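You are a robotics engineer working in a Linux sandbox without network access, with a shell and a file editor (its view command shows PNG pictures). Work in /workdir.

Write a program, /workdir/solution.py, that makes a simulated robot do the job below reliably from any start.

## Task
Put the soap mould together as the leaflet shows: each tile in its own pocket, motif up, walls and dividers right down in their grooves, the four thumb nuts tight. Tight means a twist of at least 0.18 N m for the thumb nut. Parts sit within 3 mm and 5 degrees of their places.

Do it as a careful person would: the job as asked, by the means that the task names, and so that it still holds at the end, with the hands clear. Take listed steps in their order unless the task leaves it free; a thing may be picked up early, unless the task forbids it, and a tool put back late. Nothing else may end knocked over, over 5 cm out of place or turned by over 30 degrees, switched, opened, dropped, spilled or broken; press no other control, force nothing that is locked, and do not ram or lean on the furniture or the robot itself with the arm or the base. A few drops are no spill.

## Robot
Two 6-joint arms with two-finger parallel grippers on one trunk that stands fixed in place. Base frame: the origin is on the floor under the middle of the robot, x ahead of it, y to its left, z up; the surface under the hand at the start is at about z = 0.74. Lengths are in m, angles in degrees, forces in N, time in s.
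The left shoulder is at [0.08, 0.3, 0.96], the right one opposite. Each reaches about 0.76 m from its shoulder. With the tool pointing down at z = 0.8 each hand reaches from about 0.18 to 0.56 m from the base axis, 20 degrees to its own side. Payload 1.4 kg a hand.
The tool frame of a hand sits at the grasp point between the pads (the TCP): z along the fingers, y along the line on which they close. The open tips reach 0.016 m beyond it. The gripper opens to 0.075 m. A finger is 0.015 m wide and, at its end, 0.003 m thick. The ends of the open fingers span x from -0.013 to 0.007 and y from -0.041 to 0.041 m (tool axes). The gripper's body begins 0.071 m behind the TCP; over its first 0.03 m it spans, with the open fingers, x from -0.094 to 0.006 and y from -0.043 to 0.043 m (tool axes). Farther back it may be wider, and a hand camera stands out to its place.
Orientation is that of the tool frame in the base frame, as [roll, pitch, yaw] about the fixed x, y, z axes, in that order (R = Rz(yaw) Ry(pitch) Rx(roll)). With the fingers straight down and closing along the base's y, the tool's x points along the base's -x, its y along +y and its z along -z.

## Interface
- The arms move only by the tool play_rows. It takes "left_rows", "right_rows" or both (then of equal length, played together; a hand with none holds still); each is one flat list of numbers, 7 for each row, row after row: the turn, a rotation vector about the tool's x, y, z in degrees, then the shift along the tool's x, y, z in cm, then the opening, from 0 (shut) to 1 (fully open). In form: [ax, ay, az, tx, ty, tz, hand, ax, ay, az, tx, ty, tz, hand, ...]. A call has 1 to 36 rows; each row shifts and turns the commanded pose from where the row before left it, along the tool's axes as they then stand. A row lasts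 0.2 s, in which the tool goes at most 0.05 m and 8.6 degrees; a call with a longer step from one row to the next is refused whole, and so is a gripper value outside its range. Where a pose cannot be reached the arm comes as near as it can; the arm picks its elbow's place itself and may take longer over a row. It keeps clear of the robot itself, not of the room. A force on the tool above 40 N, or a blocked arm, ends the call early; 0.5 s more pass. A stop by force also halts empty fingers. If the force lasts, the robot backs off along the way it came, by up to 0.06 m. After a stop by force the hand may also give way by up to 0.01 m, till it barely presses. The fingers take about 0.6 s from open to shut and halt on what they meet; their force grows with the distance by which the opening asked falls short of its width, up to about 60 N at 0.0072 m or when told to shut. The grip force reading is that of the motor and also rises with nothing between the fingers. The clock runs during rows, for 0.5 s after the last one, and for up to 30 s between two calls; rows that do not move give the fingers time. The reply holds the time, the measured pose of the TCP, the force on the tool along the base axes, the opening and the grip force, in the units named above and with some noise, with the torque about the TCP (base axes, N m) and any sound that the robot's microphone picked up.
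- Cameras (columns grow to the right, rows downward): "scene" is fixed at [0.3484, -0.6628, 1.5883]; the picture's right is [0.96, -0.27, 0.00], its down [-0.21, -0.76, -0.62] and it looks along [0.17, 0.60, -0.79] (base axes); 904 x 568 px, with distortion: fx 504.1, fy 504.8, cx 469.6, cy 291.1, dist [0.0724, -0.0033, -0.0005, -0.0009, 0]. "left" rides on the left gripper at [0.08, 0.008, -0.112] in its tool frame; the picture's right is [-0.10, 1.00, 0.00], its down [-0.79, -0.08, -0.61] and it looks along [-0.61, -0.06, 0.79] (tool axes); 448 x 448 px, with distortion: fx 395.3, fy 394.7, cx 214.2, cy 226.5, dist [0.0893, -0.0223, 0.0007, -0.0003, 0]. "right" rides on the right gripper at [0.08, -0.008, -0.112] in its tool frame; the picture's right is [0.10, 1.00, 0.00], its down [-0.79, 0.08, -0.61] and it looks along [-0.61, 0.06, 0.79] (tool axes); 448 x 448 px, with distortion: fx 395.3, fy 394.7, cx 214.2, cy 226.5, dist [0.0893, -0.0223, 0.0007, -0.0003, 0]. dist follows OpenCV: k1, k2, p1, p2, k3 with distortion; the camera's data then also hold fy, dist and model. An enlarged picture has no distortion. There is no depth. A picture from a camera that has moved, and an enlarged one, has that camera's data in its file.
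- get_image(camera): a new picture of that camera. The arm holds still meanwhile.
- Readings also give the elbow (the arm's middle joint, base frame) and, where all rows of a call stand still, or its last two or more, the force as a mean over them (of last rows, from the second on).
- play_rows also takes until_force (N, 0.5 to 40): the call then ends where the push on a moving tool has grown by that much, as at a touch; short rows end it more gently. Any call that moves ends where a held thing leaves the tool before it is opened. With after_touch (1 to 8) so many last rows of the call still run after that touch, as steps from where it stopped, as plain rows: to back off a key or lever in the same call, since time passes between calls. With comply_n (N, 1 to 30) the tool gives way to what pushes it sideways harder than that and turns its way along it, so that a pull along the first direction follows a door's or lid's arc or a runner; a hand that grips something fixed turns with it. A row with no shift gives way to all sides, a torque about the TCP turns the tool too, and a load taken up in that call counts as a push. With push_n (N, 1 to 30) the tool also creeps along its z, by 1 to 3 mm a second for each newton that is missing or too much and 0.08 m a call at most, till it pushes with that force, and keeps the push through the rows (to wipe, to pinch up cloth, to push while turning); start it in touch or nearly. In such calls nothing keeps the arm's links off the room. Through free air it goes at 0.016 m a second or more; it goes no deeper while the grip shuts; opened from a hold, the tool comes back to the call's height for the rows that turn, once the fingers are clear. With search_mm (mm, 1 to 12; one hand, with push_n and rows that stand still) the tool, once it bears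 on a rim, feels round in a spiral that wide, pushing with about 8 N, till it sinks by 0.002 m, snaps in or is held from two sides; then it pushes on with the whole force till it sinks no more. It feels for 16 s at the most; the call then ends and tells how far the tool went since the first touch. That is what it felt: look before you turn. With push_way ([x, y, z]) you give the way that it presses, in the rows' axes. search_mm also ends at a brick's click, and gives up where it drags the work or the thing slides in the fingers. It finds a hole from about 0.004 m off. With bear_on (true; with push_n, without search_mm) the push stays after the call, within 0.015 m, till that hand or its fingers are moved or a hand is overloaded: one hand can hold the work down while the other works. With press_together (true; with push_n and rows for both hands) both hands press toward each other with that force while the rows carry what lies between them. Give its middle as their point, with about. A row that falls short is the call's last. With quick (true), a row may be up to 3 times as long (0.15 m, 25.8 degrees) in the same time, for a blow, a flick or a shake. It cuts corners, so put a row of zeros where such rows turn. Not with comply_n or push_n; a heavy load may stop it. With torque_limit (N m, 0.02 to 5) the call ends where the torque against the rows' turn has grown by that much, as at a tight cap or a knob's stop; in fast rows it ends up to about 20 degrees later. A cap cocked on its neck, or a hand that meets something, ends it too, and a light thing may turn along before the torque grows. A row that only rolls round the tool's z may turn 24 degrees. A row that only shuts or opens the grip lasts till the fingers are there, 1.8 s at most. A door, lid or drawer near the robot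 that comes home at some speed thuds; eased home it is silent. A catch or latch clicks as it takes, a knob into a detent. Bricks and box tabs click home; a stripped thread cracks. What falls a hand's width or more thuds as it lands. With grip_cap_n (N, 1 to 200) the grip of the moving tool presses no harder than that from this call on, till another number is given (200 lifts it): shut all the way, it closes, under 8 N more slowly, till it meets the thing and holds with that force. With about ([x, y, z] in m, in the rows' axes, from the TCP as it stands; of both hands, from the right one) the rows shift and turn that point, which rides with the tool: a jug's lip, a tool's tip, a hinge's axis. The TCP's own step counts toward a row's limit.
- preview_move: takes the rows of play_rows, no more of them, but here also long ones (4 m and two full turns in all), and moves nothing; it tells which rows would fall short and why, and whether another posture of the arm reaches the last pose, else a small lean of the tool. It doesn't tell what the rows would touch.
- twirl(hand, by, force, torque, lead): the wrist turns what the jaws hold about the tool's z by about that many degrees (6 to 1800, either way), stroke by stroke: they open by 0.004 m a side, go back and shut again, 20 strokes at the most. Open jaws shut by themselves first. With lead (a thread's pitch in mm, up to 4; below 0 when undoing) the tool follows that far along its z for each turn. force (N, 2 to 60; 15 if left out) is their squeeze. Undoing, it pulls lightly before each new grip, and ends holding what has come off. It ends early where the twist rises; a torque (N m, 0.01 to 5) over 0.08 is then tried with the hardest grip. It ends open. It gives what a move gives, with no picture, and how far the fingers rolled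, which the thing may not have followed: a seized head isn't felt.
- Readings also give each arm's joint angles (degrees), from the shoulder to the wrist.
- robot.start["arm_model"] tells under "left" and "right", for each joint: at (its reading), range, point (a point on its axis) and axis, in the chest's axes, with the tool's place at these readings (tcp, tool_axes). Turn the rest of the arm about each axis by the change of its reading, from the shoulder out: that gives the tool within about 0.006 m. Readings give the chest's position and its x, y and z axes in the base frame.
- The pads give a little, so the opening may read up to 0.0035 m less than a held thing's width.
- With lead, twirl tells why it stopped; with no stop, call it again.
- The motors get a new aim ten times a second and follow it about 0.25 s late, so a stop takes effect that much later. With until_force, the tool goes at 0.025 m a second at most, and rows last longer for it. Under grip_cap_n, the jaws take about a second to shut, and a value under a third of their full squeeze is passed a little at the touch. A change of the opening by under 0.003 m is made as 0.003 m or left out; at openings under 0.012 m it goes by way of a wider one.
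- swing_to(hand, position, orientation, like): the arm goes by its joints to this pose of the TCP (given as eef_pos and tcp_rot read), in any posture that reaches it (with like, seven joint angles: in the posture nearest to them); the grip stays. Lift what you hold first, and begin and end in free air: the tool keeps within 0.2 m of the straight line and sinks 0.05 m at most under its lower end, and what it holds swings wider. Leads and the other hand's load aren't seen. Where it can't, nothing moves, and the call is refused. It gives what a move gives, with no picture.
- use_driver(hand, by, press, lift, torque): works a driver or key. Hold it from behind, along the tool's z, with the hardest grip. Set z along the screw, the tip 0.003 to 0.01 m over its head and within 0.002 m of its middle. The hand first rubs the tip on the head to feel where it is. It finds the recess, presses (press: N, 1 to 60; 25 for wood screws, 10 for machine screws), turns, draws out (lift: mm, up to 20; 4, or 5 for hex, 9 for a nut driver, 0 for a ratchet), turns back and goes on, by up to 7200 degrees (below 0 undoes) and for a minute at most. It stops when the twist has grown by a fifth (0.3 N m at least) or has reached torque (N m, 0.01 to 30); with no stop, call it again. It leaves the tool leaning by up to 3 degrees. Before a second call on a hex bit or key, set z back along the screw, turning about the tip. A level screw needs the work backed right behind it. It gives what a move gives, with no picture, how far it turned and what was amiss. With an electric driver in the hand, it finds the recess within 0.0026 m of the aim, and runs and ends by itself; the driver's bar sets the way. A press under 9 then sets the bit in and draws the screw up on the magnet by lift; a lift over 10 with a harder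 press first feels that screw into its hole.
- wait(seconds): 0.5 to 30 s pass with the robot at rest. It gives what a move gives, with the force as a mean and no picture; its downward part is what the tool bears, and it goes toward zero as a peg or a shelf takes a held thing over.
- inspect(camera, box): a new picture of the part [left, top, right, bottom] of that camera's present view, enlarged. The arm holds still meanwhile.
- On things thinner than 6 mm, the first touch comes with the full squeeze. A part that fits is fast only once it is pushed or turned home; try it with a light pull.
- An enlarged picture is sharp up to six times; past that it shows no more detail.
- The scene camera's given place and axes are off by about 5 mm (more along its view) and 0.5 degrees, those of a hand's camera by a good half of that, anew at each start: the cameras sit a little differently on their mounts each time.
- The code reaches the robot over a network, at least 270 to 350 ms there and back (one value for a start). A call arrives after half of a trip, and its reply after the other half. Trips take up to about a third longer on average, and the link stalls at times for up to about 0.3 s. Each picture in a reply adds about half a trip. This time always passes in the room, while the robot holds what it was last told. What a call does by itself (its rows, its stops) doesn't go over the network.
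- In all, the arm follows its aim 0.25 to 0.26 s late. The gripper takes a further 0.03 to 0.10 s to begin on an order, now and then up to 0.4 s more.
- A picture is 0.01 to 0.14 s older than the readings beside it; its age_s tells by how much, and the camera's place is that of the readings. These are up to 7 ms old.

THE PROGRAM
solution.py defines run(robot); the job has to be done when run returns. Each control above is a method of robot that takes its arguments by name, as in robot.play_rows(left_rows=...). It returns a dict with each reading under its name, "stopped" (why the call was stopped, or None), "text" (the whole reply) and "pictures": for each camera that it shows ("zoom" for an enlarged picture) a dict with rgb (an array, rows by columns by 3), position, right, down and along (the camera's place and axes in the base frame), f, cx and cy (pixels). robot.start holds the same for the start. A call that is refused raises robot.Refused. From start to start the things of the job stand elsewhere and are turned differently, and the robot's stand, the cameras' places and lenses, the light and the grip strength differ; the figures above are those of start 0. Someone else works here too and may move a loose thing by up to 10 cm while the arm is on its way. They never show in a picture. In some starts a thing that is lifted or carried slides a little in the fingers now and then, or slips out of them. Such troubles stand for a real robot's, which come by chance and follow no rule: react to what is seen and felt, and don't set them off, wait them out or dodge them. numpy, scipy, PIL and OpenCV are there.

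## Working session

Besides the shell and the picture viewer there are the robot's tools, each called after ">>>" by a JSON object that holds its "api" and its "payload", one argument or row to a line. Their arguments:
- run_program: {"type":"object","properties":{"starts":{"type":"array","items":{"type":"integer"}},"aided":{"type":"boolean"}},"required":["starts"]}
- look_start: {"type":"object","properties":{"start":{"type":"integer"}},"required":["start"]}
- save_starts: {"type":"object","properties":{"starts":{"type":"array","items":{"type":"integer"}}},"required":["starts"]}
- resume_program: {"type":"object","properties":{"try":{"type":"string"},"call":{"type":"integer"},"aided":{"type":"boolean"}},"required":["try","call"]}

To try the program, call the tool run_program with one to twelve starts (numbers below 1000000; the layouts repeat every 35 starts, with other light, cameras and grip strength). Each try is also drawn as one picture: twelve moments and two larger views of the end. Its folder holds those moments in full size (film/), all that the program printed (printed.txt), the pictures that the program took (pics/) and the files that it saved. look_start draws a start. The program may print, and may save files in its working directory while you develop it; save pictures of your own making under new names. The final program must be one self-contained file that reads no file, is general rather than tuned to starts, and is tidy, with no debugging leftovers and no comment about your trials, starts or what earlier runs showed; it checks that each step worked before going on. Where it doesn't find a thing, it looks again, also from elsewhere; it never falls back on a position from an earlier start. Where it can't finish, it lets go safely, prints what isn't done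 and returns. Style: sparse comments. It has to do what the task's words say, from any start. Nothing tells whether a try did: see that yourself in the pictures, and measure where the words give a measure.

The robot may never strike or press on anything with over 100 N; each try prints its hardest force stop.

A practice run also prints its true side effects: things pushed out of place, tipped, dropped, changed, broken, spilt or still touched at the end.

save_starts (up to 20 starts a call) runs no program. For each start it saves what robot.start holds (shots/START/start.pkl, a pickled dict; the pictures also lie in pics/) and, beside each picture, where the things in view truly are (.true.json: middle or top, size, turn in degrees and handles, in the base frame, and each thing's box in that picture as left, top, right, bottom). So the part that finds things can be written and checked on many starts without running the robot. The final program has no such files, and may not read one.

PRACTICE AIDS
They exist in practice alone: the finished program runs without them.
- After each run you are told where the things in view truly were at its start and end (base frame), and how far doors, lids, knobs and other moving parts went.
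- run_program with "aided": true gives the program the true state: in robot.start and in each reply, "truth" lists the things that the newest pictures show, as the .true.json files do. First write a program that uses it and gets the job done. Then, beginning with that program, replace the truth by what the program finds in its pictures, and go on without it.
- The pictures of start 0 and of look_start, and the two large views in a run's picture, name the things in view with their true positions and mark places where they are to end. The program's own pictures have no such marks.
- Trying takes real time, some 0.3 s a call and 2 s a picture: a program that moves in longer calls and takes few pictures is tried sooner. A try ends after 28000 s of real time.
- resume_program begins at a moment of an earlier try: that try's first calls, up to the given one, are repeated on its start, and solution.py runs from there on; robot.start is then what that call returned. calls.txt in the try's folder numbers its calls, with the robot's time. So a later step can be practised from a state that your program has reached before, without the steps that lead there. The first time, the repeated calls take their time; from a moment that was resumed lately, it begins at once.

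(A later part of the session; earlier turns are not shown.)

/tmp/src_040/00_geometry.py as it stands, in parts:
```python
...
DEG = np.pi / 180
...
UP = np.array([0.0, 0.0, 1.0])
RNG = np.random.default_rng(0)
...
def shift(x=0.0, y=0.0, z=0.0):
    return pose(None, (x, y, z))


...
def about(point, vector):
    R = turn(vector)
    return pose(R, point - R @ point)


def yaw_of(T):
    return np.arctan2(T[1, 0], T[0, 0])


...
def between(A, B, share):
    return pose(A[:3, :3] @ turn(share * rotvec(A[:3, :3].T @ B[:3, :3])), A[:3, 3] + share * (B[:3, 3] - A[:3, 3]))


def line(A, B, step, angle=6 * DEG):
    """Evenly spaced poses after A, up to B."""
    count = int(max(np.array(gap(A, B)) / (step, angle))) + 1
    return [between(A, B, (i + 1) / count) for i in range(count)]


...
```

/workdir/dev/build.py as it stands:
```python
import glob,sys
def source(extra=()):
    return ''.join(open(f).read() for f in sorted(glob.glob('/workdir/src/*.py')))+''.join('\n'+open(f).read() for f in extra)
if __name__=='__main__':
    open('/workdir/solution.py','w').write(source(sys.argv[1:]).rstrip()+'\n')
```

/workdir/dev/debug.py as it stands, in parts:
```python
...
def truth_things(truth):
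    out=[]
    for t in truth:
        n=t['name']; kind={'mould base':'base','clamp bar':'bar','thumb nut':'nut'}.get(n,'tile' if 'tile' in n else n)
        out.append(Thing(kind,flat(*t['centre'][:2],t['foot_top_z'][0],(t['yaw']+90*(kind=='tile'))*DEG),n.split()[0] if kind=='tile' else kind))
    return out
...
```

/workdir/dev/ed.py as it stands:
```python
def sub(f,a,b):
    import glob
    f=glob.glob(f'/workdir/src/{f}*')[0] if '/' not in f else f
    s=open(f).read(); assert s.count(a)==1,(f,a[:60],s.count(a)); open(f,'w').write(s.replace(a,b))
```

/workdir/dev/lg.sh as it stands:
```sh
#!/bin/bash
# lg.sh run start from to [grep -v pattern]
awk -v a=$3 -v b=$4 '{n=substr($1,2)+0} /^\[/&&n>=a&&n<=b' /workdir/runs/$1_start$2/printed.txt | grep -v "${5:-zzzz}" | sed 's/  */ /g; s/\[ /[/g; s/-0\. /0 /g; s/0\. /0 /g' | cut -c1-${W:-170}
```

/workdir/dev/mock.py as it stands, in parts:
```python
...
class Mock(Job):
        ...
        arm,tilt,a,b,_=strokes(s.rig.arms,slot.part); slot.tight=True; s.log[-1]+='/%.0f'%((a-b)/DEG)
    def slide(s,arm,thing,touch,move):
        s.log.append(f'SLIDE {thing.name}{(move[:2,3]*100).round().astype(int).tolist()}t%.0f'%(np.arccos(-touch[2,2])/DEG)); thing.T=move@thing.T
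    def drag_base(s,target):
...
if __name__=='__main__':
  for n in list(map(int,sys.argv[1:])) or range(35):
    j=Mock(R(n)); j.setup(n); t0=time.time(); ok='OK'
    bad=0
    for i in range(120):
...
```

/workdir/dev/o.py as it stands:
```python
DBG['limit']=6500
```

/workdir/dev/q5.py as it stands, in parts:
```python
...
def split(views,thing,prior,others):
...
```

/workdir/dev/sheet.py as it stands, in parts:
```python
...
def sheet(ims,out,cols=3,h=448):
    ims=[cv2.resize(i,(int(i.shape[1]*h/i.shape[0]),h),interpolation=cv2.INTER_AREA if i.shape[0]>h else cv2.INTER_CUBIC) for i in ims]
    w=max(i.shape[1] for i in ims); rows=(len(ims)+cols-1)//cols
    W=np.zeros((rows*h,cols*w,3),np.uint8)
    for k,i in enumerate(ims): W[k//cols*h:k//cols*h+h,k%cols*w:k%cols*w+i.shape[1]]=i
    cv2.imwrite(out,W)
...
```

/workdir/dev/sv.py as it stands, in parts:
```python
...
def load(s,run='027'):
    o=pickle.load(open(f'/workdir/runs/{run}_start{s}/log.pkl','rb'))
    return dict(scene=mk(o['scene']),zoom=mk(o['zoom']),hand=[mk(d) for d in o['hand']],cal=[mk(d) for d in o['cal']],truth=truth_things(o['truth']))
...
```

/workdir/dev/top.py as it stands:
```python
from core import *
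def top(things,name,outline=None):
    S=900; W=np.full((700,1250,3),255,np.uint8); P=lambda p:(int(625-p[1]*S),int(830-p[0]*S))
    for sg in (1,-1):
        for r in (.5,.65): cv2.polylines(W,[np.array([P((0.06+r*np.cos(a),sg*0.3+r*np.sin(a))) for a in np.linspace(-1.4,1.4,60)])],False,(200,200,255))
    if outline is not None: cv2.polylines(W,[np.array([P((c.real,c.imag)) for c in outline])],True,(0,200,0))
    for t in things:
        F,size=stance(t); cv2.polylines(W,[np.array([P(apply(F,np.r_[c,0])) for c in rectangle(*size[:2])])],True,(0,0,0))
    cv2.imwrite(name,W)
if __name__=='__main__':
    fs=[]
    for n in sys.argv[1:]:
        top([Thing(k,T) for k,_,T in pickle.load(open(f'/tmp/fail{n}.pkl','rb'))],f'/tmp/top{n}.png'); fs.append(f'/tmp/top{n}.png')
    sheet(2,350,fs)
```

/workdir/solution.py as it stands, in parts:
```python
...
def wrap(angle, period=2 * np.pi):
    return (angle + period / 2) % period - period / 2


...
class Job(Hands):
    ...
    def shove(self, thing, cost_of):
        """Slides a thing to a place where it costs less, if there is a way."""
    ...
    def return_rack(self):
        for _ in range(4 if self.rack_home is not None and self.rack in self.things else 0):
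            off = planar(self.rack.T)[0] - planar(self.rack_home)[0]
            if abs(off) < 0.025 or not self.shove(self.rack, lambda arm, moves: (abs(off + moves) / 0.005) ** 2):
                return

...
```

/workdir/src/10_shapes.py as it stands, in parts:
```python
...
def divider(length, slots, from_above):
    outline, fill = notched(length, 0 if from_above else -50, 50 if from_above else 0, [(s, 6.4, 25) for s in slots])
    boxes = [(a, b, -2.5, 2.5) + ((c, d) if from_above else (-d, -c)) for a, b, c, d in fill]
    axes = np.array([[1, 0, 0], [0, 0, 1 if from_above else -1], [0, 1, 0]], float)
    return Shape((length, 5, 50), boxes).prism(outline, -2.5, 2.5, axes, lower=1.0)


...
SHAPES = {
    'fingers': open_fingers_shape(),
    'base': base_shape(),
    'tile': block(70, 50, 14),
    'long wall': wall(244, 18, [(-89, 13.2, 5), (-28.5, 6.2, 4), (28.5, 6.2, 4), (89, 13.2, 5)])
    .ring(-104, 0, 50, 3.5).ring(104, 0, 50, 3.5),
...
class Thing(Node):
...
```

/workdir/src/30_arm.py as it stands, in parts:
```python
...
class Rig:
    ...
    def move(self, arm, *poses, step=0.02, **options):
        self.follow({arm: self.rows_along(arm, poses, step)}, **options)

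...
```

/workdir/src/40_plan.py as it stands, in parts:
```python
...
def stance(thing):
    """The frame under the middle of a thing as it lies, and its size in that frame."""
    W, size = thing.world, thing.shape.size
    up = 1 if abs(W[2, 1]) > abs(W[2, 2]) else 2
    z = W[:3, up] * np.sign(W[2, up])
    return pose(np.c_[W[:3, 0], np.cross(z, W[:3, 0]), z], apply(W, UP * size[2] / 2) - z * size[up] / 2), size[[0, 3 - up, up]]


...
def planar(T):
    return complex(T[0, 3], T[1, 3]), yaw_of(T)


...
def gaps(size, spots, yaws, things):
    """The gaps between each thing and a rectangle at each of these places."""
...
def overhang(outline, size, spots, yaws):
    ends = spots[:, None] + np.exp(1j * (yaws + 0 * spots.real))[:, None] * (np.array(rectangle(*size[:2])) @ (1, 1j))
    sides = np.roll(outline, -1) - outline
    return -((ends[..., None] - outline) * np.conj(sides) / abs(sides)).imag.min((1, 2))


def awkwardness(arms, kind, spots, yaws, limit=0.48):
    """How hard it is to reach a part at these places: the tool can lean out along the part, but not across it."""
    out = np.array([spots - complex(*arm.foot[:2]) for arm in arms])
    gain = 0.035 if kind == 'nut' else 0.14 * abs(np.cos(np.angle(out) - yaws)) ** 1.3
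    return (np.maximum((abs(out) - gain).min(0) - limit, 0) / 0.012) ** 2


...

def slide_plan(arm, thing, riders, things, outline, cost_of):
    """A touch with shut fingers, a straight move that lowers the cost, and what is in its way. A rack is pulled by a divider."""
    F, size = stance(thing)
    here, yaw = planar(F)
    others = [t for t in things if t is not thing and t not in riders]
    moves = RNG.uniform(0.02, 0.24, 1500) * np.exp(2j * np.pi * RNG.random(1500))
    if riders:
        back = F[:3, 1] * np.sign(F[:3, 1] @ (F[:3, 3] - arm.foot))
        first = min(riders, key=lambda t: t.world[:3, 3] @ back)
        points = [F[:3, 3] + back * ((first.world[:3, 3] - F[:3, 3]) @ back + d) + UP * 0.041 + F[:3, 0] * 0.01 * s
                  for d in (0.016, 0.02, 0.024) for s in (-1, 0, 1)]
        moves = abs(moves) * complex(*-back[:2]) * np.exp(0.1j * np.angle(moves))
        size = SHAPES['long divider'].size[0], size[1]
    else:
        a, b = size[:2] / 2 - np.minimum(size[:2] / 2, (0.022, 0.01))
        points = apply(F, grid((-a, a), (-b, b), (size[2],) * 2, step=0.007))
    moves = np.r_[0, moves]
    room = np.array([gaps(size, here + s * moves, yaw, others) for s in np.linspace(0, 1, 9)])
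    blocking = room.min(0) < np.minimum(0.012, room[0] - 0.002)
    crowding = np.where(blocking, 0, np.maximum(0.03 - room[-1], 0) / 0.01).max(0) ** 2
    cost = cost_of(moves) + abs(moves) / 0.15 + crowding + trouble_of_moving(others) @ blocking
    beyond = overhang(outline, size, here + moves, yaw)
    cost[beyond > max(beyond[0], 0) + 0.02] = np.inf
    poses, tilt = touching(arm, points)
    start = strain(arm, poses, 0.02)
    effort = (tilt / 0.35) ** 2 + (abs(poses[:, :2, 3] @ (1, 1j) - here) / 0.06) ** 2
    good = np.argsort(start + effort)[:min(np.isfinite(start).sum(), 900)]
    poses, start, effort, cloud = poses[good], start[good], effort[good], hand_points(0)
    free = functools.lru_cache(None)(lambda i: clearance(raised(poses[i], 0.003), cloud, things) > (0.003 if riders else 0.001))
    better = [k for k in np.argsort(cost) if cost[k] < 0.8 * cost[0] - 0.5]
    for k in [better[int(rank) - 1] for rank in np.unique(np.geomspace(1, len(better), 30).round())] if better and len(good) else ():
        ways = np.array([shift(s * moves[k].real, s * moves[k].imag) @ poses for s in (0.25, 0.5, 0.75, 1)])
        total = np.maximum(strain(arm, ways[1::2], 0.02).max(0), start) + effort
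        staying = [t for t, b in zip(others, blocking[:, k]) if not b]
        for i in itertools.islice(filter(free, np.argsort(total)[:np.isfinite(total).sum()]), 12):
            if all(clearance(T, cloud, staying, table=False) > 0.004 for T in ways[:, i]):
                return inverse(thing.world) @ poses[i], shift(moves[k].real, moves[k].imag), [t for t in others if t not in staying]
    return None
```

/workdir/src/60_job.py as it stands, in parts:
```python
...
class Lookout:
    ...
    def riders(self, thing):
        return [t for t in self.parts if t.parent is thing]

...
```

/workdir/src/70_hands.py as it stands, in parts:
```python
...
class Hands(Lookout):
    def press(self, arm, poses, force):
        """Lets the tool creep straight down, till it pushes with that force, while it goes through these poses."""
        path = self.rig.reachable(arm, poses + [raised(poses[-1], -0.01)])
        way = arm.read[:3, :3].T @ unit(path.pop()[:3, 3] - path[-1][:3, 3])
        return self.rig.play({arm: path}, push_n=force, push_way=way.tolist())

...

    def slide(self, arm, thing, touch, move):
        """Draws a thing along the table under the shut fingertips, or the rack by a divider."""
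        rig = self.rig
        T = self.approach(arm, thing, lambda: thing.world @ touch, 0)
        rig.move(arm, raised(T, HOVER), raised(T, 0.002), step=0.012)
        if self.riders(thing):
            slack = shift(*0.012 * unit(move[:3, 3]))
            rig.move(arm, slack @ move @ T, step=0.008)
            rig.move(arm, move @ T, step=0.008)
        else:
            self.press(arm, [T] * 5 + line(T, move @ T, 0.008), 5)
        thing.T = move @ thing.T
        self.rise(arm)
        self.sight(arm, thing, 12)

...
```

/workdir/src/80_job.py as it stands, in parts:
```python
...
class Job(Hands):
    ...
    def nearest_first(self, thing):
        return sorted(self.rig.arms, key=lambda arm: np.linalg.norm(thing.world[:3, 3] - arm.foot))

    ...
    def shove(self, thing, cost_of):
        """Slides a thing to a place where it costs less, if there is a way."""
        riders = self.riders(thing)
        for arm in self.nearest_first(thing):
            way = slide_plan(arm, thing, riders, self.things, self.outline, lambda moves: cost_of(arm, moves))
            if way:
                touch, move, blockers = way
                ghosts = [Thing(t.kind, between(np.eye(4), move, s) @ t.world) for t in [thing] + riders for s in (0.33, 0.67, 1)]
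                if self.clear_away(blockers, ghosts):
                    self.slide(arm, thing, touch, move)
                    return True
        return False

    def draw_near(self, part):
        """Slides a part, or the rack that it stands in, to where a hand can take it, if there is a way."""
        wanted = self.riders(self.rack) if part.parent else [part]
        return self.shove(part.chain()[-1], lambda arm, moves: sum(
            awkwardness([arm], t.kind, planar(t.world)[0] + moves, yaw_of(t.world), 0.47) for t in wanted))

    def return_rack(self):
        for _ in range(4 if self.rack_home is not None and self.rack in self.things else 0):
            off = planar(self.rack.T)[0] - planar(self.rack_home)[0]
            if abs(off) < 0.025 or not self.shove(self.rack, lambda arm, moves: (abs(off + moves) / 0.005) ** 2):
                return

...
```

View /workdir/pics/s.png

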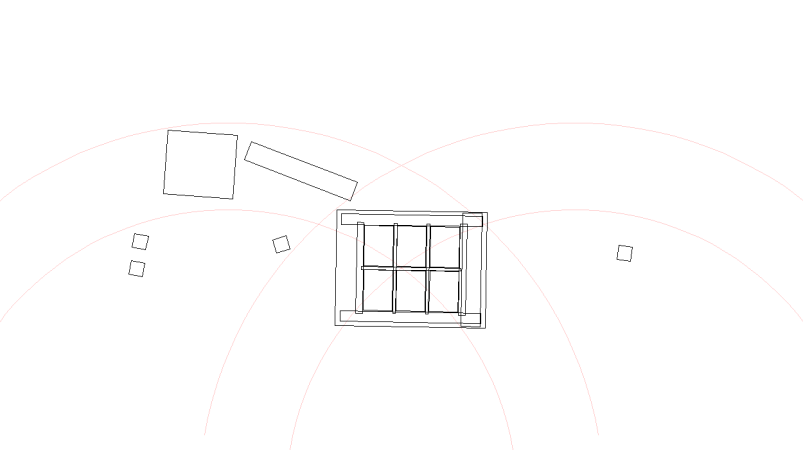

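```bash
cd /workdir && for a in "0 820 840" "0 869 890" "30 925 945" "8 798 815"; do set -- $a; W=190 bash dev/lg.sh 031 $1 $2 $3 | grep -v watch | head -9; echo; done
```

```text
[820 1821s] misfit [0 -0.5 2.8 0.2 0 -0.2] xy 0.7 z 2.8..2.9
[820 1821s] > return_rack
[820 1821s] > slide left rack(0.513,0.344,0.740,-95) (0.003,-0.008,0.036,-179) (0.084,-0.021,0.000,0)
[823 1827s] fit sight 0.90/276 rack 0.90/276 [0.9 1.4 0 0 0 -0.3] [0.1 0 -1.7 0 0.1 0 ]
[825 1829s] fit sight 0.89/278 rack 0.89/278 [0.4 0 0 0 0 0 ] [0.2 0 -0.2 0 0.1 0 ]
[827 1834s] play left 16 pos [587. 322.1 774.64] off [-2.77 2.15 -1.1 ] [0.7 0.3 -0.2] F [-6.2, 1.2, 5.9] w 0.0
[830 1836s] fit sight 0.89/271 rack 0.89/271 [-4.2 -3.5 0 0 0 1.5] [-0.1 0 1. 0.3 -0.1 0 ]
[830 1836s] > pick right bar(0.572,-0.257,0.740,-89) cost 1.0 lean 0 tilt 5 at -1 open 52
[833 1841s] fit sight 0.96/131 bar 0.96/131 [0.1 -1.7 0 0 0 0.1]|bar 0.00/0 [0 0 0 0 0 0.]|base 0.00/0 [0 0 0 0 0 -0.] [-0.1 0.2 -0.7 0 0.3 0 ]

[869 1903s] misfit [0.7 -0.8 -0.2 0.5 0.2 0.1] xy 0.9 z -0.6..0.3
[869 1903s] > return_rack
[869 1903s] > bring bar(0.677,-0.065,0.740,-101) slot bar
[869 1904s] > slide right bar(0.677,-0.065,0.740,-101) (0.038,-0.012,0.025,-161) (-0.116,-0.176,0.000,0)
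[872 1910s] fit sight 0.82/133 bar 0.82/133 [2.8 -3.8 0 0 0 -0.3] [0.1 0.6 -0.3 0.1 0 0 ]
[874 1912s] fit sight 0.83/122 bar 0.83/122 [-0.5 1.7 0 0 0 -0.1] [0 -1.7 1.6 0.3 0 0 ]
[876 1913s] fit sight 0.84/129 bar 0.84/129 [0.7 -0.2 0 0 0 0 ] [0.4 0.7 -0.9 0.1 0 0 ]
[878 1922s] play right 32 pos [562.6 -270.58 762.36] off [23.28 6.95 -1.56] [2.8 -5.8 0.2] F [2.7, 1.6, 7.1] w 0.0
[881 1925s] fit sight 0.89/156 bar 0.89/156 [-5.7 7.2 0 0 0 -1. ]|base 0.00/0 [0 0 0 0 0 -0.] [0 -0.2 0 0.5 0.1 0.1]

[925 2085s] misfit [-1.6 0.2 -0.1 -0.4 -0.2 -0.1] xy 1.6 z -0.5..0.3
[925 2085s] > return_rack
[925 2085s] > bring bar(0.603,-0.015,0.740,-88) slot bar
[925 2086s] > slide right bar(0.603,-0.015,0.740,-88) (0.026,-0.001,0.026,-162) (-0.062,-0.229,0.000,0)
[928 2095s] fit sight 0.91/136 bar 0.91/136 [-1.5 -0.4 0 0 0 0.1]|base 0.00/0 [0 0 0 0 0 0.] [0.2 0.8 -2.6 0.3 0.1 0.1]
[930 2096s] fit sight 0.94/133 bar 0.94/133 [0.2 0.1 0 0 0 -0.1]|base 0.00/0 [0 0 0 0 0 0.] [0.2 0.1 -0.3 0.4 0.2 0.1]
[932 2104s] play right 35 pos [556.58 -256.07 767.08] off [15.28 11.96 1.41] [4.2 -4. -0.1] F [2.7, 2.3, 7.6] w 0.0
[935 2108s] fit sight 0.96/152 bar 0.96/152 [-8.2 7.3 0 0 0 -0.3]|base 0.00/0 [0 0 0 0 0 0.] [-0.2 -0.4 0.6 0.4 0.2 0.2]
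[935 2108s] > return_rack

[798 1698s] misfit [0.4 0.7 0.2 0 -0.2 0.1] xy 0.9 z -0.1..0.4
[798 1698s] > return_rack
[798 1698s] > bring bar(0.607,-0.436,0.740,94) slot bar
[798 1699s] > slide right bar(0.607,-0.436,0.740,94) (0.016,0.003,0.026,174) (-0.064,0.002,0.000,0)
[801 1705s] fit sight 0.91/52 bar 0.91/52 [0 0.2 0 0 0 -0.4] [0 0.1 0.8 0 0 0 ]
[803 1707s] fit sight 0.91/55 bar 0.91/55 [0 0.3 0 0 0 -0.1] [0 -0.2 0.1 0 0 0 ]
[805 1712s] play right 13 pos [555.94 -422.14 763.83] off [16.92 -4.12 -1.91] [-1.2 -3.7 0.3] F [1.7, 1.0, 5.8] w 0.0
[808 1714s] fit sight 0.86/50 bar 0.86/50 [0 -7.4 0 0 0 -0.4] [0 0.2 0.3 0 0 0 ]
[808 1714s] > return_rack
```

```bash
cd /workdir && cat > /tmp/e5.py <<'EOF'
from ed import sub
sub('40','''"""A touch with shut fingers, a straight move that lowers the cost,''','''"""A touch with shut fingers, a move that lowers the cost,''')
sub('40','''    moves = RNG.uniform(0.02, 0.24, 1500) * np.exp(2j * np.pi * RNG.random(1500))
''','''    moves = RNG.uniform(0.02, 0.24, 3000) * np.exp(2j * np.pi * RNG.random(3000))
    turns = np.r_[np.zeros(1501), RNG.uniform(-0.9, 0.9, 1500) * (not riders)]
''')
sub('40','gaps(size, here + s * moves, yaw, others)','gaps(size, here + s * moves, yaw + s * turns, others)')
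sub('40','cost = cost_of(moves) + abs(moves) / 0.15 + crowding','cost = cost_of(moves, turns) + abs(moves) / 0.15 + 2 * (turns != 0) + abs(turns) + crowding')
sub('40','overhang(outline, size, here + moves, yaw)','overhang(outline, size, here + moves, yaw + turns)')
sub('40','''        ways = np.array([shift(s * moves[k].real, s * moves[k].imag) @ poses for s in (0.25, 0.5, 0.75, 1)])
''','''        stages = [shift(s * moves[k].real, s * moves[k].imag) @ about(F[:3, 3], UP * s * turns[k]) for s in (0.25, 0.5, 0.75, 1)]
        ways = np.array([stage @ poses for stage in stages])
''')
sub('40','poses[i], shift(moves[k].real, moves[k].imag), [t','poses[i], stages[-1], [t')
sub('80','lambda moves: cost_of(arm, moves))','functools.partial(cost_of, arm))')
sub('80','between(np.eye(4), move, s) @ t.world)','between(t.world, move @ t.world, s))')
sub('80','''lambda arm, moves: sum(
            awkwardness([arm], t.kind, planar(t.world)[0] + moves, yaw_of(t.world), 0.47)''','''lambda arm, moves, turns: sum(
            awkwardness([arm], t.kind, planar(t.world)[0] + moves, yaw_of(t.world) + turns, 0.47)''')
sub('80','lambda arm, moves: (abs(off','lambda arm, moves, turns: (abs(off')
sub('70','''            self.press(arm, [T] * 5 + line(T, move @ T, 0.008), 5)''','''            self.press(arm, [T] * 5 + [W @ touch for W in line(thing.world, move @ thing.world, 0.008, 3 * DEG)], 5)''')
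sub('dev/mock.py',"{(move[:2,3]*100).round().astype(int).tolist()}t","{(((move@thing.T)-thing.T)[:2,3]*100).round().astype(int).tolist()}r{yaw_of(move)/DEG:.0f}t")
EOF
PYTHONPATH=dev python /tmp/e5.py; cd dev; (W=2000 python mock.py $(seq 0 17) > /tmp/m1.txt 2>&1 & W=2000 python mock.py $(seq 18 34) > /tmp/m2.txt 2>&1; wait); cat /tmp/m1.txt /tmp/m2.txt | python -c "
import sys,re
for l in sys.stdin:
    w=l.split(); print(w[0],w[1],w[2],'PUT',l.count('PUT'),'BASE',l.count('BASE'),'HO',l.count('HANDOVER'),re.findall(r'SLIDE (?:bar|pink|blue|teal|yellow|orange|purple|nut)\S*',l),re.findall(r'![a-z ]*',l)[:2],w[-1])"
```

```text
0 OK 6s PUT 2 BASE 1 HO 0 ['SLIDE bar[-12,'] [] 6
1 OK 5s PUT 3 BASE 1 HO 0 ['SLIDE bar[-11,'] [] 6
2 OK 5s PUT 3 BASE 1 HO 0 ['SLIDE bar[-13,'] [] 9
3 OK 6s PUT 6 BASE 2 HO 0 ['SLIDE bar[-8,'] [] 4
4 OK 4s PUT 2 BASE 1 HO 0 [] [] 0
5 OK 4s PUT 4 BASE 1 HO 0 [] [] 2
6 OK 7s PUT 4 BASE 1 HO 0 [] ['!no hand can bring the bar to its place '] 8
7 OK 3s PUT 2 BASE 0 HO 0 [] [] 0
8 OK 5s PUT 4 BASE 1 HO 0 ['SLIDE bar[-6,'] [] 0
9 OK 4s PUT 4 BASE 1 HO 0 ['SLIDE bar[-18,'] [] 0
10 OK 4s PUT 2 BASE 1 HO 0 ['SLIDE bar[-7,'] [] 0
11 OK 6s PUT 1 BASE 1 HO 0 ['SLIDE bar[-11,', 'SLIDE bar[-4,'] [] 0
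12 OK 4s PUT 6 BASE 1 HO 0 [] [] 11
13 OK 5s PUT 7 BASE 1 HO 0 ['SLIDE bar[-12,'] [] 11
14 OK 5s PUT 5 BASE 1 HO 0 [] [] 3
15 OK 5s PUT 2 BASE 1 HO 0 ['SLIDE bar[-15,'] [] 6
16 OK 4s PUT 6 BASE 1 HO 0 ['SLIDE bar[-9,'] [] 0
17 OK 4s PUT 3 BASE 1 HO 0 [] [] 3
18 OK 7s PUT 5 BASE 1 HO 0 ['SLIDE pink[-16,', 'SLIDE bar[-6,', 'SLIDE bar[-3,'] [] 2
19 OK 7s PUT 5 BASE 1 HO 0 ['SLIDE bar[-18,'] ['!no hand can bring the nut to its place '] 4
20 OK 5s PUT 5 BASE 1 HO 0 ['SLIDE bar[-12,', 'SLIDE bar[-20,'] [] 6
21 OK 5s PUT 5 BASE 1 HO 0 ['SLIDE bar[-7,'] [] 5
22 OK 5s PUT 2 BASE 1 HO 0 ['SLIDE bar[-10,'] [] 0
23 OK 5s PUT 3 BASE 1 HO 0 ['SLIDE bar[-11,'] [] 0
24 OK 3s PUT 3 BASE 0 HO 0 [] [] 0
25 OK 6s PUT 5 BASE 2 HO 0 ['SLIDE bar[-15,'] [] 3
26 OK 6s PUT 6 BASE 1 HO 0 ['SLIDE bar[-7,', 'SLIDE bar[-12,'] [] 5
27 OK 4s PUT 2 BASE 1 HO 0 ['SLIDE bar[-1,'] [] 0
28 OK 4s PUT 2 BASE 1 HO 0 ['SLIDE bar[-14,'] [] 0
29 FAIL 14s PUT 1 BASE 1 HO 0 [] ['!no hand can bring the cross divider to i ', '!no hand can bring the cross divider to i '] 85
30 OK 4s PUT 2 BASE 0 HO 0 ['SLIDE bar[-7,'] [] 0
31 OK 6s PUT 5 BASE 1 HO 0 ['SLIDE bar[-6,', 'SLIDE bar[-23,'] [] 5
32 OK 4s PUT 5 BASE 1 HO 0 ['SLIDE bar[-8,', 'SLIDE bar[-17,'] [] 0
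33 OK 4s PUT 1 BASE 1 HO 0 ['SLIDE bar[-11,'] [] 8
34 OK 3s PUT 2 BASE 1 HO 0 [] [] 0
```

```bash
cd /workdir/dev && grep '^29' /tmp/m2.txt | cut -c1-420; python -c "
from top import *
from layouts import things as tt
top([Thing(k,T) for k,_,T in pickle.load(open('/tmp/fail29.pkl','rb'))],'/tmp/top21.png'); top(truth_things(tt(29)),'/tmp/top22.png')
sheet([cv2.imread('/tmp/top22.png')[100:600,200:1050],cv2.imread('/tmp/top21.png')[100:600,200:1050]],'/workdir/pics/s.png',2,350)"
```

```text
29 FAIL 14s PUT nut(0.49,-0.27,-36):0 BASE(0.51,-0.06,-90)>(0.45,-0.02,-82) yR2 oR2 pR3 tR3 pR2 bR2 lL3 lL0 eL0 eL6 SLIDE rack[-8, 1]r0t22 lL1 cL3 !no hand can bring the cross divider to i !no hand can bring the cross divider to i !no hand can bring the cross divider to i !no hand can bring the cross divider to i !no hand can bring the cross divider to i !no hand can bring the cross divider to i rack 85
```

View /workdir/pics/s.png

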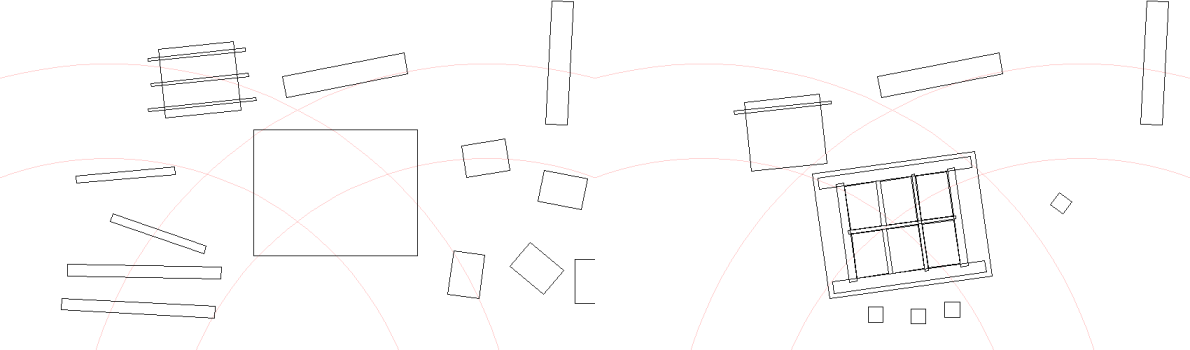

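```bash
cd /workdir && cat > /tmp/e6.py <<'EOF'
from ed import sub
sub('40','def slide_plan(arm, thing, riders, things, outline, cost_of):','def slide_plan(arm, thing, riders, hook, things, outline, cost_of):')
sub('40','"""A touch with shut fingers, a move that lowers the cost, and what is in its way. A rack is pulled by a divider."""','"""A touch with shut fingers, on top or hooked behind a divider; a move that lowers the cost; and what is in its way."""')
sub('40','''    if riders:
        back =''','''    if hook:
        back =''')
sub('40',"        size = SHAPES['long divider'].size[0], size[1]\n","")
sub('40','''    room = np.array([gaps(size, here + s * moves, yaw + s * turns, others) for s in np.linspace(0, 1, 9)])
''','''    room = np.min([[gaps(stance(t)[1], planar(stance(t)[0])[0] + s * moves, yaw + s * turns, others) for s in np.linspace(0, 1, 9)]
                   for t in [thing] + riders], 0)
''')
sub('40','(0.003 if riders else 0.001)','(0.003 if hook else 0.001)')
sub('80','''        for arm in self.nearest_first(thing):
            way = slide_plan(arm, thing, riders, self.things,''','''        for hook, arm in itertools.product([True, False][not riders:], self.nearest_first(thing)):
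            way = slide_plan(arm, thing, riders, hook, self.things,''')
sub('80','self.slide(arm, thing, touch, move)','self.slide(arm, thing, touch, move, hook)')
sub('70','def slide(self, arm, thing, touch, move):','def slide(self, arm, thing, touch, move, hook):')
sub('70','''        if self.riders(thing):
            slack''','''        if hook:
            slack''')
sub('70','0.008, 3 * DEG)], 5)','0.008, 3 * DEG)], 8 if thing is self.rack else 5)')
sub('dev/mock.py','def slide(s,arm,thing,touch,move):','def slide(s,arm,thing,touch,move,hook):')
sub('dev/mock.py',"f'SLIDE {thing.name}{","f'SLIDE {thing.name}{int(hook)}{")
sub('dev/mock.py',"  for n in list(map(int,sys.argv[1:])) or range(35):\n","  for n in list(map(int,sys.argv[1:])) or range(35):\n    n%=35\n")
EOF
PYTHONPATH=dev python /tmp/e6.py; cat > dev/mocks.sh <<'EOF'
#!/bin/bash
cd /workdir/dev; (W=2000 python mock.py $1 > /tmp/m1.txt 2>&1 & W=2000 python mock.py $2 > /tmp/m2.txt 2>&1; wait)
cat /tmp/m1.txt /tmp/m2.txt | python -c "
import sys,re
n=0
for l in sys.stdin:
    w=l.split(); n+=1
    if w[1]!='OK' or '!' in l or int(w[-1])>25 or l.count('PUT')>7: print(w[0],w[1],w[2],'PUT',l.count('PUT'),'BASE',l.count('BASE'),re.findall(r'![a-z ]*',l)[:2],w[-1])
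print(n,'runs')"
EOF
bash dev/mocks.sh "29 29 29 29 21 21 21 31 31 31 $(seq -s' ' 0 17)" "$(seq -s' ' 18 34) 6 6 6 19 19 19 29 29 21 21"; grep '^29' /tmp/m1.txt | grep -o 'SLIDE rack[^t]*t' | head -12 | tr '\n' ' '
```

```text
6 OK 7s PUT 3 BASE 1 ['!no hand can bring the bar to its place '] 2
19 OK 8s PUT 5 BASE 1 ['!no hand can bring the nut to its place '] 4
6 OK 7s PUT 3 BASE 1 ['!no hand can bring the bar to its place '] 3
6 OK 7s PUT 4 BASE 1 ['!no hand can bring the bar to its place '] 5
6 OK 7s PUT 2 BASE 1 ['!no hand can bring the bar to its place '] 6
55 runs
SLIDE rack1[-10, 1]r0t SLIDE rack0[10, -2]r0t SLIDE rack1[-9, 1]r0t SLIDE rack0[-2, 7]r0t SLIDE rack0[11, -7]r0t SLIDE rack1[-9, 2]r0t SLIDE rack1[-21, 4]r0t SLIDE rack0[23, -3]r0t SLIDE rack0[8, -3]r0t SLIDE rack1[-13, 2]r0t SLIDE rack0[12, -3]r48t 
```

```bash
cd /workdir && cat > /tmp/e7.py <<'EOF'
from ed import sub
sub('80','''            off = planar(self.rack.T)[0] - planar(self.rack_home)[0]
            if abs(off) < 0.025 or not self.shove(self.rack, lambda arm, moves, turns: (abs(off + moves) / 0.005) ** 2):
''','''            off, askew = planar(self.rack.T)[0] - planar(self.rack_home)[0], wrap(yaw_of(self.rack.T) - yaw_of(self.rack_home), np.pi)
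            cost_of = lambda arm, moves, turns: (abs(off + moves) / 0.005) ** 2 + ((askew + turns) / (3 * DEG)) ** 2
            if cost_of(None, 0, 0) < 25 or not self.shove(self.rack, cost_of):
''')
EOF
PYTHONPATH=dev python /tmp/e7.py; bash dev/mocks.sh "29 21 0" "29 31 3"; python dev/build.py dev/debug.py dev/main.py dev/o.py; python -m pyflakes solution.py 2>&1 | head
```

```text
6 runs
python3.13: No module named pyflakes
```

>>> {"api": "run_program", "payload": {
  "starts": [70,78,76,84,91,99,73,83,90,96]
}}

```text
start 70: the program ran to its end; ended at 1950 s after 944 calls; force stops 0; side effects: none; picture: runs/040_start70/film.png
truly, at the start (base frame, m): mould base middle [0.473, 0.01, 0.786], turned -91.0 degrees; pink motif tile middle [0.427, -0.271, 0.747], turned -91.0 degrees; yellow motif tile middle [0.348, -0.412, 0.747], turned 116.0 degrees; teal motif tile middle [0.441, -0.185, 0.747], turned 20.0 degrees; purple motif tile middle [0.351, -0.167, 0.747], turned -99.0 degrees; orange motif tile middle [0.467, -0.384, 0.747], turned -172.0 degrees; blue motif tile middle [0.33, -0.288, 0.747], turned -3.0 degrees; long wall middle [0.342, 0.332, 0.765], turned -92.0 degrees; end wall middle [0.45, 0.329, 0.765], turned 86.0 degrees; cross divider middle [0.592, 0.322, 0.771], turned -95.0 degrees; clamp bar middle [0.564, -0.263, 0.745], turned -89.0 degrees; long wall middle [0.399, 0.298, 0.765], turned 87.0 degrees; end wall middle [0.494, 0.348, 0.765], turned -97.0 degrees; cross divider middle [0.632, 0.319, 0.771], turned -95.0 degrees; clamp bar middle [0.672, -0.072, 0.745], turned 79.0 degrees; long divider middle [0.553, 0.325, 0.771], turned -95.0 degrees
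truly, at the end (base frame, m): mould base middle [0.455, 0.01, 0.786], turned -97.0 degrees; pink motif tile middle [0.5, 0.062, 0.762], turned -97.0 degrees; yellow motif tile middle [0.493, 0.005, 0.762], turned 83.0 degrees; teal motif tile middle [0.486, -0.051, 0.762], turned 83.0 degrees; purple motif tile middle [0.424, 0.071, 0.762], turned -97.0 degrees; orange motif tile middle [0.417, 0.014, 0.762], turned -97.0 degrees; blue motif tile middle [0.41, -0.042, 0.762], turned 83.0 degrees; long wall middle [0.538, 0.0, 0.785], turned 83.0 degrees; end wall middle [0.466, 0.099, 0.785], turned 173.0 degrees; cross divider middle [0.452, -0.018, 0.785], turned 173.0 degrees; clamp bar middle [0.441, -0.094, 0.815], turned -7.0 degrees; long wall middle [0.372, 0.02, 0.785], turned -97.0 degrees; end wall middle [0.444, -0.079, 0.785], turned -7.0 degrees; cross divider middle [0.459, 0.039, 0.785], turned 173.0 degrees; clamp bar middle [0.468, 0.113, 0.815], turned -6.0 degrees; long divider middle [0.455, 0.01, 0.785], turned 83.0 degrees
338s]   twist True 12 [-0.05, 0.06, 0.08] w 25.0 9.8
[935 2344s]  fit follow_nut 0.69/517 base 0.85/47 [-0.3 -0.4  0.   0.   0.   0.1] [ 0.  0.  0.  0. -0.  0.]
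[938 2360s]   twist 0.45 [0.28, -0.19, 0.04] w 23.5 60.3
[939 2370s]   twist 0.45 [0.09, -0.1, 0.05] w 23.5 59.8
[940 2384s]   twist 0.45 [0.09, -0.07, 0.49] w 23.5 59.0
The mould is put together.
[944 2392s] END 19 done; MB 287 cpu 132
                                                                                                                                                                                                                                                                                                                                                                                                                                                                                                                                                                                                                                                                                                                                                                                                                                                                                                                                                                                                                                                                                                                                                                                                                                                                                                                                                                                                                                                                                                                                                                                                                                                                                                                                                                                                                                                                                                                                                                                                                                                                                                                                                                                    .

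start 78: the program ran to its end; ended at 3763 s after 1503 calls; force stops 0; side effects: none; picture: runs/040_start78/film.png
truly, at the start (base frame, m): mould base middle [0.46, -0.046, 0.786], turned 86.0 degrees; pink motif tile middle [0.362, -0.429, 0.747], turned 37.0 degrees; yellow motif tile middle [0.249, -0.471, 0.747], turned -48.0 degrees; teal motif tile middle [0.505, -0.305, 0.747], turned -113.0 degrees; purple motif tile middle [0.283, -0.293, 0.747], turned 81.0 degrees; orange motif tile middle [0.268, -0.58, 0.747], turned -95.0 degrees; blue motif tile middle [0.265, -0.371, 0.747], turned -103.0 degrees; long wall middle [0.217, 0.178, 0.765], turned -93.0 degrees; end wall middle [0.445, 0.224, 0.765], turned 88.0 degrees; cross divider middle [0.538, 0.235, 0.771], turned -81.0 degrees; clamp bar middle [0.474, -0.552, 0.745], turned 76.0 degrees; long wall middle [0.277, 0.18, 0.765], turned 83.0 degrees; end wall middle [0.382, 0.256, 0.765], turned -74.0 degrees; cross divider middle [0.578, 0.241, 0.771], turned -81.0 degrees; clamp bar middle [0.604, -0.425, 0.745], turned -87.0 degrees; long divider middle [0.499, 0.229, 0.771], turned -81.0 degrees
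truly, at the end (base frame, m): mould base middle [0.46, -0.046, 0.786], turned 86.0 degrees; pink motif tile middle [0.418, -0.101, 0.762], turned 86.0 degrees; yellow motif tile middle [0.422, -0.044, 0.762], turned -94.0 degrees; teal motif tile middle [0.425, 0.014, 0.762], turned -94.0 degrees; purple motif tile middle [0.495, -0.106, 0.762], turned 86.0 degrees; orange motif tile middle [0.499, -0.048, 0.762], turned -94.0 degrees; blue motif tile middle [0.503, 0.009, 0.762], turned -94.0 degrees; long wall middle [0.544, -0.051, 0.785], turned 86.0 degrees; end wall middle [0.467, 0.043, 0.785], turned 176.0 degrees; cross divider middle [0.463, -0.018, 0.785], turned -4.0 degrees; clamp bar middle [0.455, -0.15, 0.815], turned 176.0 degrees; long wall middle [0.377, -0.04, 0.785], turned -94.0 degrees; end wall middle [0.455, -0.135, 0.785], turned -4.0 degrees; cross divider middle [0.46, -0.075, 0.785], turned -4.0 degrees; clamp bar middle [0.466, 0.058, 0.815], turned -3.0 degrees; long divider middle [0.461, -0.046, 0.785], turned -94.0 degrees
77s] > return_rack
[1502 3777s] > bring nut(0.889,-0.266,0.740,0) slot nut
Trouble: no hand can bring the nut to its place
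[1502 3779s] > recover
[1502 3779s] > arrange
[1502 3780s] > return_rack
[1502 3780s] > bring nut(0.889,-0.266,0.740,0) slot nut
Trouble: no hand can bring the nut to its place
[1502 3782s] > recover
Not done: nut is not in its place
[1503 3801s] END 18 done; MB 273 cpu 613
                                                                                                                                                                                                                                                                                                                                                                                                                                                                                                                                                                                                                                                                                                                                                                                                                                                                                                                                                                                                                                                                                                                                                                                                                                                                                                                                                                                                                                                                                                                                                                                                                                                                                                                                                                                                                                                                                                                                                                                                                                                                                                                                                                                    .

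start 76: the program ran to its end; ended at 4931 s after 1951 calls; force stops 0; side effects: sm nut2 on the floor; picture: runs/040_start76/film.png
truly, at the start (base frame, m): mould base middle [0.47, -0.17, 0.786], turned 8.0 degrees; pink motif tile middle [0.387, -0.416, 0.747], turned -107.0 degrees; yellow motif tile middle [0.336, -0.636, 0.747], turned -28.0 degrees; teal motif tile middle [0.37, -0.335, 0.747], turned -95.0 degrees; purple motif tile middle [0.275, -0.381, 0.747], turned -58.0 degrees; orange motif tile middle [0.359, -0.528, 0.747], turned -94.0 degrees; blue motif tile middle [0.242, -0.51, 0.747], turned -97.0 degrees; long wall middle [0.216, 0.126, 0.765], turned -95.0 degrees; end wall middle [0.336, 0.089, 0.765], turned 94.0 degrees; cross divider middle [0.544, 0.113, 0.771], turned -98.0 degrees; clamp bar middle [0.465, -0.418, 0.745], turned -90.0 degrees; long wall middle [0.292, 0.059, 0.765], turned 94.0 degrees; end wall middle [0.409, 0.156, 0.765], turned -102.0 degrees; cross divider middle [0.584, 0.107, 0.771], turned -98.0 degrees; clamp bar middle [0.582, -0.5, 0.745], turned 108.0 degrees; long divider middle [0.504, 0.119, 0.771], turned -98.0 degrees
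truly, at the end (base frame, m): mould base middle [0.396, -0.083, 0.786], turned -7.0 degrees; pink motif tile middle [0.344, -0.038, 0.762], turned -7.0 degrees; yellow motif tile middle [0.4, -0.044, 0.762], turned 173.0 degrees; teal motif tile middle [0.458, -0.051, 0.762], turned -7.0 degrees; purple motif tile middle [0.335, -0.115, 0.762], turned -7.0 degrees; orange motif tile middle [0.391, -0.121, 0.762], turned -7.0 degrees; blue motif tile middle [0.449, -0.128, 0.762], turned -6.0 degrees; long wall middle [0.387, -0.166, 0.785], turned -7.0 degrees; end wall middle [0.308, -0.074, 0.785], turned -97.0 degrees; cross divider middle [0.369, -0.08, 0.785], turned -97.0 degrees; clamp bar middle [0.499, -0.095, 0.815], turned 84.0 degrees; long wall middle [0.406, 0.0, 0.785], turned 173.0 degrees; end wall middle [0.485, -0.094, 0.785], turned 83.0 degrees; cross divider middle [0.425, -0.086, 0.785], turned -97.0 degrees; clamp bar middle [0.292, -0.07, 0.815], turned -97.0 degrees; long divider middle [0.397, -0.083, 0.785], turned -7.0 degrees
s] > return_rack
[1950 4405s] > bring nut(0.939,-0.322,0.740,-0) slot nut
Trouble: no hand can bring the nut to its place
[1950 4407s] > recover
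[1950 4407s] > arrange
[1950 4407s] > return_rack
[1950 4407s] > bring nut(0.939,-0.322,0.740,-0) slot nut
Trouble: no hand can bring the nut to its place
[1950 4409s] > recover
Not done: nut is not in its place
[1951 4425s] END 18 done; MB 264 cpu 636
                                                                                                                                                                                                                                                                                                                                                                                                                                                                                                                                                                                                                                                                                                                                                                                                                                                                                                                                                                                                                                                                                                                                                                                                                                                                                                                                                                                                                                                                                                                                                                                                                                                                                                                                                                                                                                                                                                                                                                                                                                                                                                                                                                                    .

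start 84: the program ran to its end; ended at 6921 s after 2526 calls; force stops 0; side effects: none; picture: runs/040_start84/film.png
truly, at the start (base frame, m): mould base middle [0.458, 0.078, 0.786], turned -89.0 degrees; pink motif tile middle [0.408, -0.24, 0.747], turned -84.0 degrees; yellow motif tile middle [0.297, -0.434, 0.747], turned -59.0 degrees; teal motif tile middle [0.382, -0.116, 0.747], turned -64.0 degrees; purple motif tile middle [0.277, -0.156, 0.747], turned 96.0 degrees; orange motif tile middle [0.44, -0.404, 0.747], turned -18.0 degrees; blue motif tile middle [0.298, -0.235, 0.747], turned -93.0 degrees; long wall middle [0.275, 0.358, 0.765], turned -95.0 degrees; end wall middle [0.399, 0.366, 0.765], turned 86.0 degrees; cross divider middle [0.637, 0.338, 0.771], turned -58.0 degrees; clamp bar middle [0.5, -0.175, 0.745], turned -100.0 degrees; long wall middle [0.335, 0.378, 0.765], turned 85.0 degrees; end wall middle [0.455, 0.406, 0.765], turned -91.0 degrees; cross divider middle [0.671, 0.359, 0.771], turned -58.0 degrees; clamp bar middle [0.636, -0.164, 0.745], turned -104.0 degrees; long divider middle [0.603, 0.317, 0.771], turned -58.0 degrees
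truly, at the end (base frame, m): mould base middle [0.42, 0.078, 0.786], turned -79.0 degrees; pink motif tile middle [0.447, 0.142, 0.762], turned -79.0 degrees; yellow motif tile middle [0.457, 0.086, 0.762], turned -79.0 degrees; teal motif tile middle [0.469, 0.029, 0.762], turned -79.0 degrees; purple motif tile middle [0.371, 0.127, 0.762], turned -79.0 degrees; orange motif tile middle [0.382, 0.07, 0.762], turned -79.0 degrees; blue motif tile middle [0.393, 0.015, 0.762], turned -79.0 degrees; long wall middle [0.502, 0.094, 0.785], turned 101.0 degrees; end wall middle [0.403, 0.165, 0.785], turned -169.0 degrees; cross divider middle [0.426, 0.05, 0.785], turned 11.0 degrees; clamp bar middle [0.5, -0.175, 0.745], turned -100.0 degrees; long wall middle [0.338, 0.062, 0.785], turned -79.0 degrees; end wall middle [0.437, -0.01, 0.785], turned 11.0 degrees; cross divider middle [0.663, 0.352, 0.771], turned -46.0 degrees; clamp bar middle [0.636, -0.164, 0.745], turned -104.0 degrees; long divider middle [0.42, 0.079, 0.785], turned -79.0 degrees
463 4875s] > return_rack
[2463 4875s] > search
[2525 4996s]   found LOST ['cross divider']
Trouble: the cross divider is nowhere to be seen
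[2525 4996s] > recover
Not done: cross divider is not in its place; bar is not in its place; bar is not in its place; nut is not in its place; nut is not in its place; nut is not in its place; nut is not in its place
[2526 5002s] END 12 done; MB 260 cpu 862
                                                                                                                                                                                                                                                                                                                                                                                                                                                                                                                                                                                                                                                                                                                                                                                                                                                                                                                                                                                                                                                                                                                                                                                                                                                                                                                                                                                                                                                                                                                                                                                                                                                                                                                                                                                                                                                                                                                                                                                                                                                                                                                                                                                    .

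start 91: the program ran to its end; ended at 1269 s after 697 calls; force stops 0; side effects: sm cross1 is still touched; picture: runs/040_start91/film.png
truly, at the start (base frame, m): mould base middle [0.54, 0.039, 0.786], turned -91.0 degrees; pink motif tile middle [0.525, -0.299, 0.747], turned -115.0 degrees; yellow motif tile middle [0.408, -0.365, 0.747], turned -67.0 degrees; teal motif tile middle [0.562, -0.208, 0.747], turned 97.0 degrees; purple motif tile middle [0.432, -0.197, 0.747], turned -100.0 degrees; orange motif tile middle [0.562, -0.411, 0.747], turned 45.0 degrees; blue motif tile middle [0.419, -0.279, 0.747], turned -97.0 degrees; long wall middle [0.402, 0.328, 0.765], turned -90.0 degrees; end wall middle [0.497, 0.335, 0.765], turned 96.0 degrees; cross divider middle [0.646, 0.339, 0.771], turned -94.0 degrees; clamp bar middle [0.745, 0.075, 0.745], turned -111.0 degrees; long wall middle [0.447, 0.344, 0.765], turned 94.0 degrees; end wall middle [0.546, 0.294, 0.765], turned -91.0 degrees; cross divider middle [0.686, 0.336, 0.771], turned -94.0 degrees; clamp bar middle [0.707, -0.218, 0.745], turned 39.0 degrees; long divider middle [0.607, 0.342, 0.771], turned -94.0 degrees
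truly, at the end (base frame, m): mould base middle [0.452, 0.035, 0.786], turned -87.0 degrees; pink motif tile middle [0.488, 0.095, 0.762], turned -87.0 degrees; yellow motif tile middle [0.491, 0.038, 0.762], turned -87.0 degrees; teal motif tile middle [0.494, -0.02, 0.762], turned 93.0 degrees; purple motif tile middle [0.411, 0.09, 0.762], turned -87.0 degrees; orange motif tile middle [0.414, 0.034, 0.762], turned 93.0 degrees; blue motif tile middle [0.417, -0.024, 0.762], turned -87.0 degrees; long wall middle [0.369, 0.03, 0.785], turned -87.0 degrees; end wall middle [0.449, 0.124, 0.785], turned -177.0 degrees; cross divider middle [0.451, 0.063, 0.785], turned 3.0 degrees; clamp bar middle [0.745, 0.075, 0.745], turned -111.0 degrees; long wall middle [0.536, 0.04, 0.785], turned 93.0 degrees; end wall middle [0.458, -0.054, 0.785], turned 3.0 degrees; cross divider middle [0.404, 0.432, 0.777], turned 89.0 degrees; clamp bar middle [0.707, -0.218, 0.745], turned 39.0 degrees; long divider middle [0.453, 0.036, 0.785], turned 93.0 degrees
2 [ 23.5   0.1 -13.6  -0.  -15.2  -0. ]
[697 1215s] !! in put_down the cross divider is not where it should be
Trouble: the cross divider is not where it should be
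Not done: cross divider is not in its place; bar is not in its place; bar is not in its place; nut is not in its place; nut is not in its place; nut is not in its place; nut is not in its place
[697 1215s] END 12 done; MB 258 cpu 105
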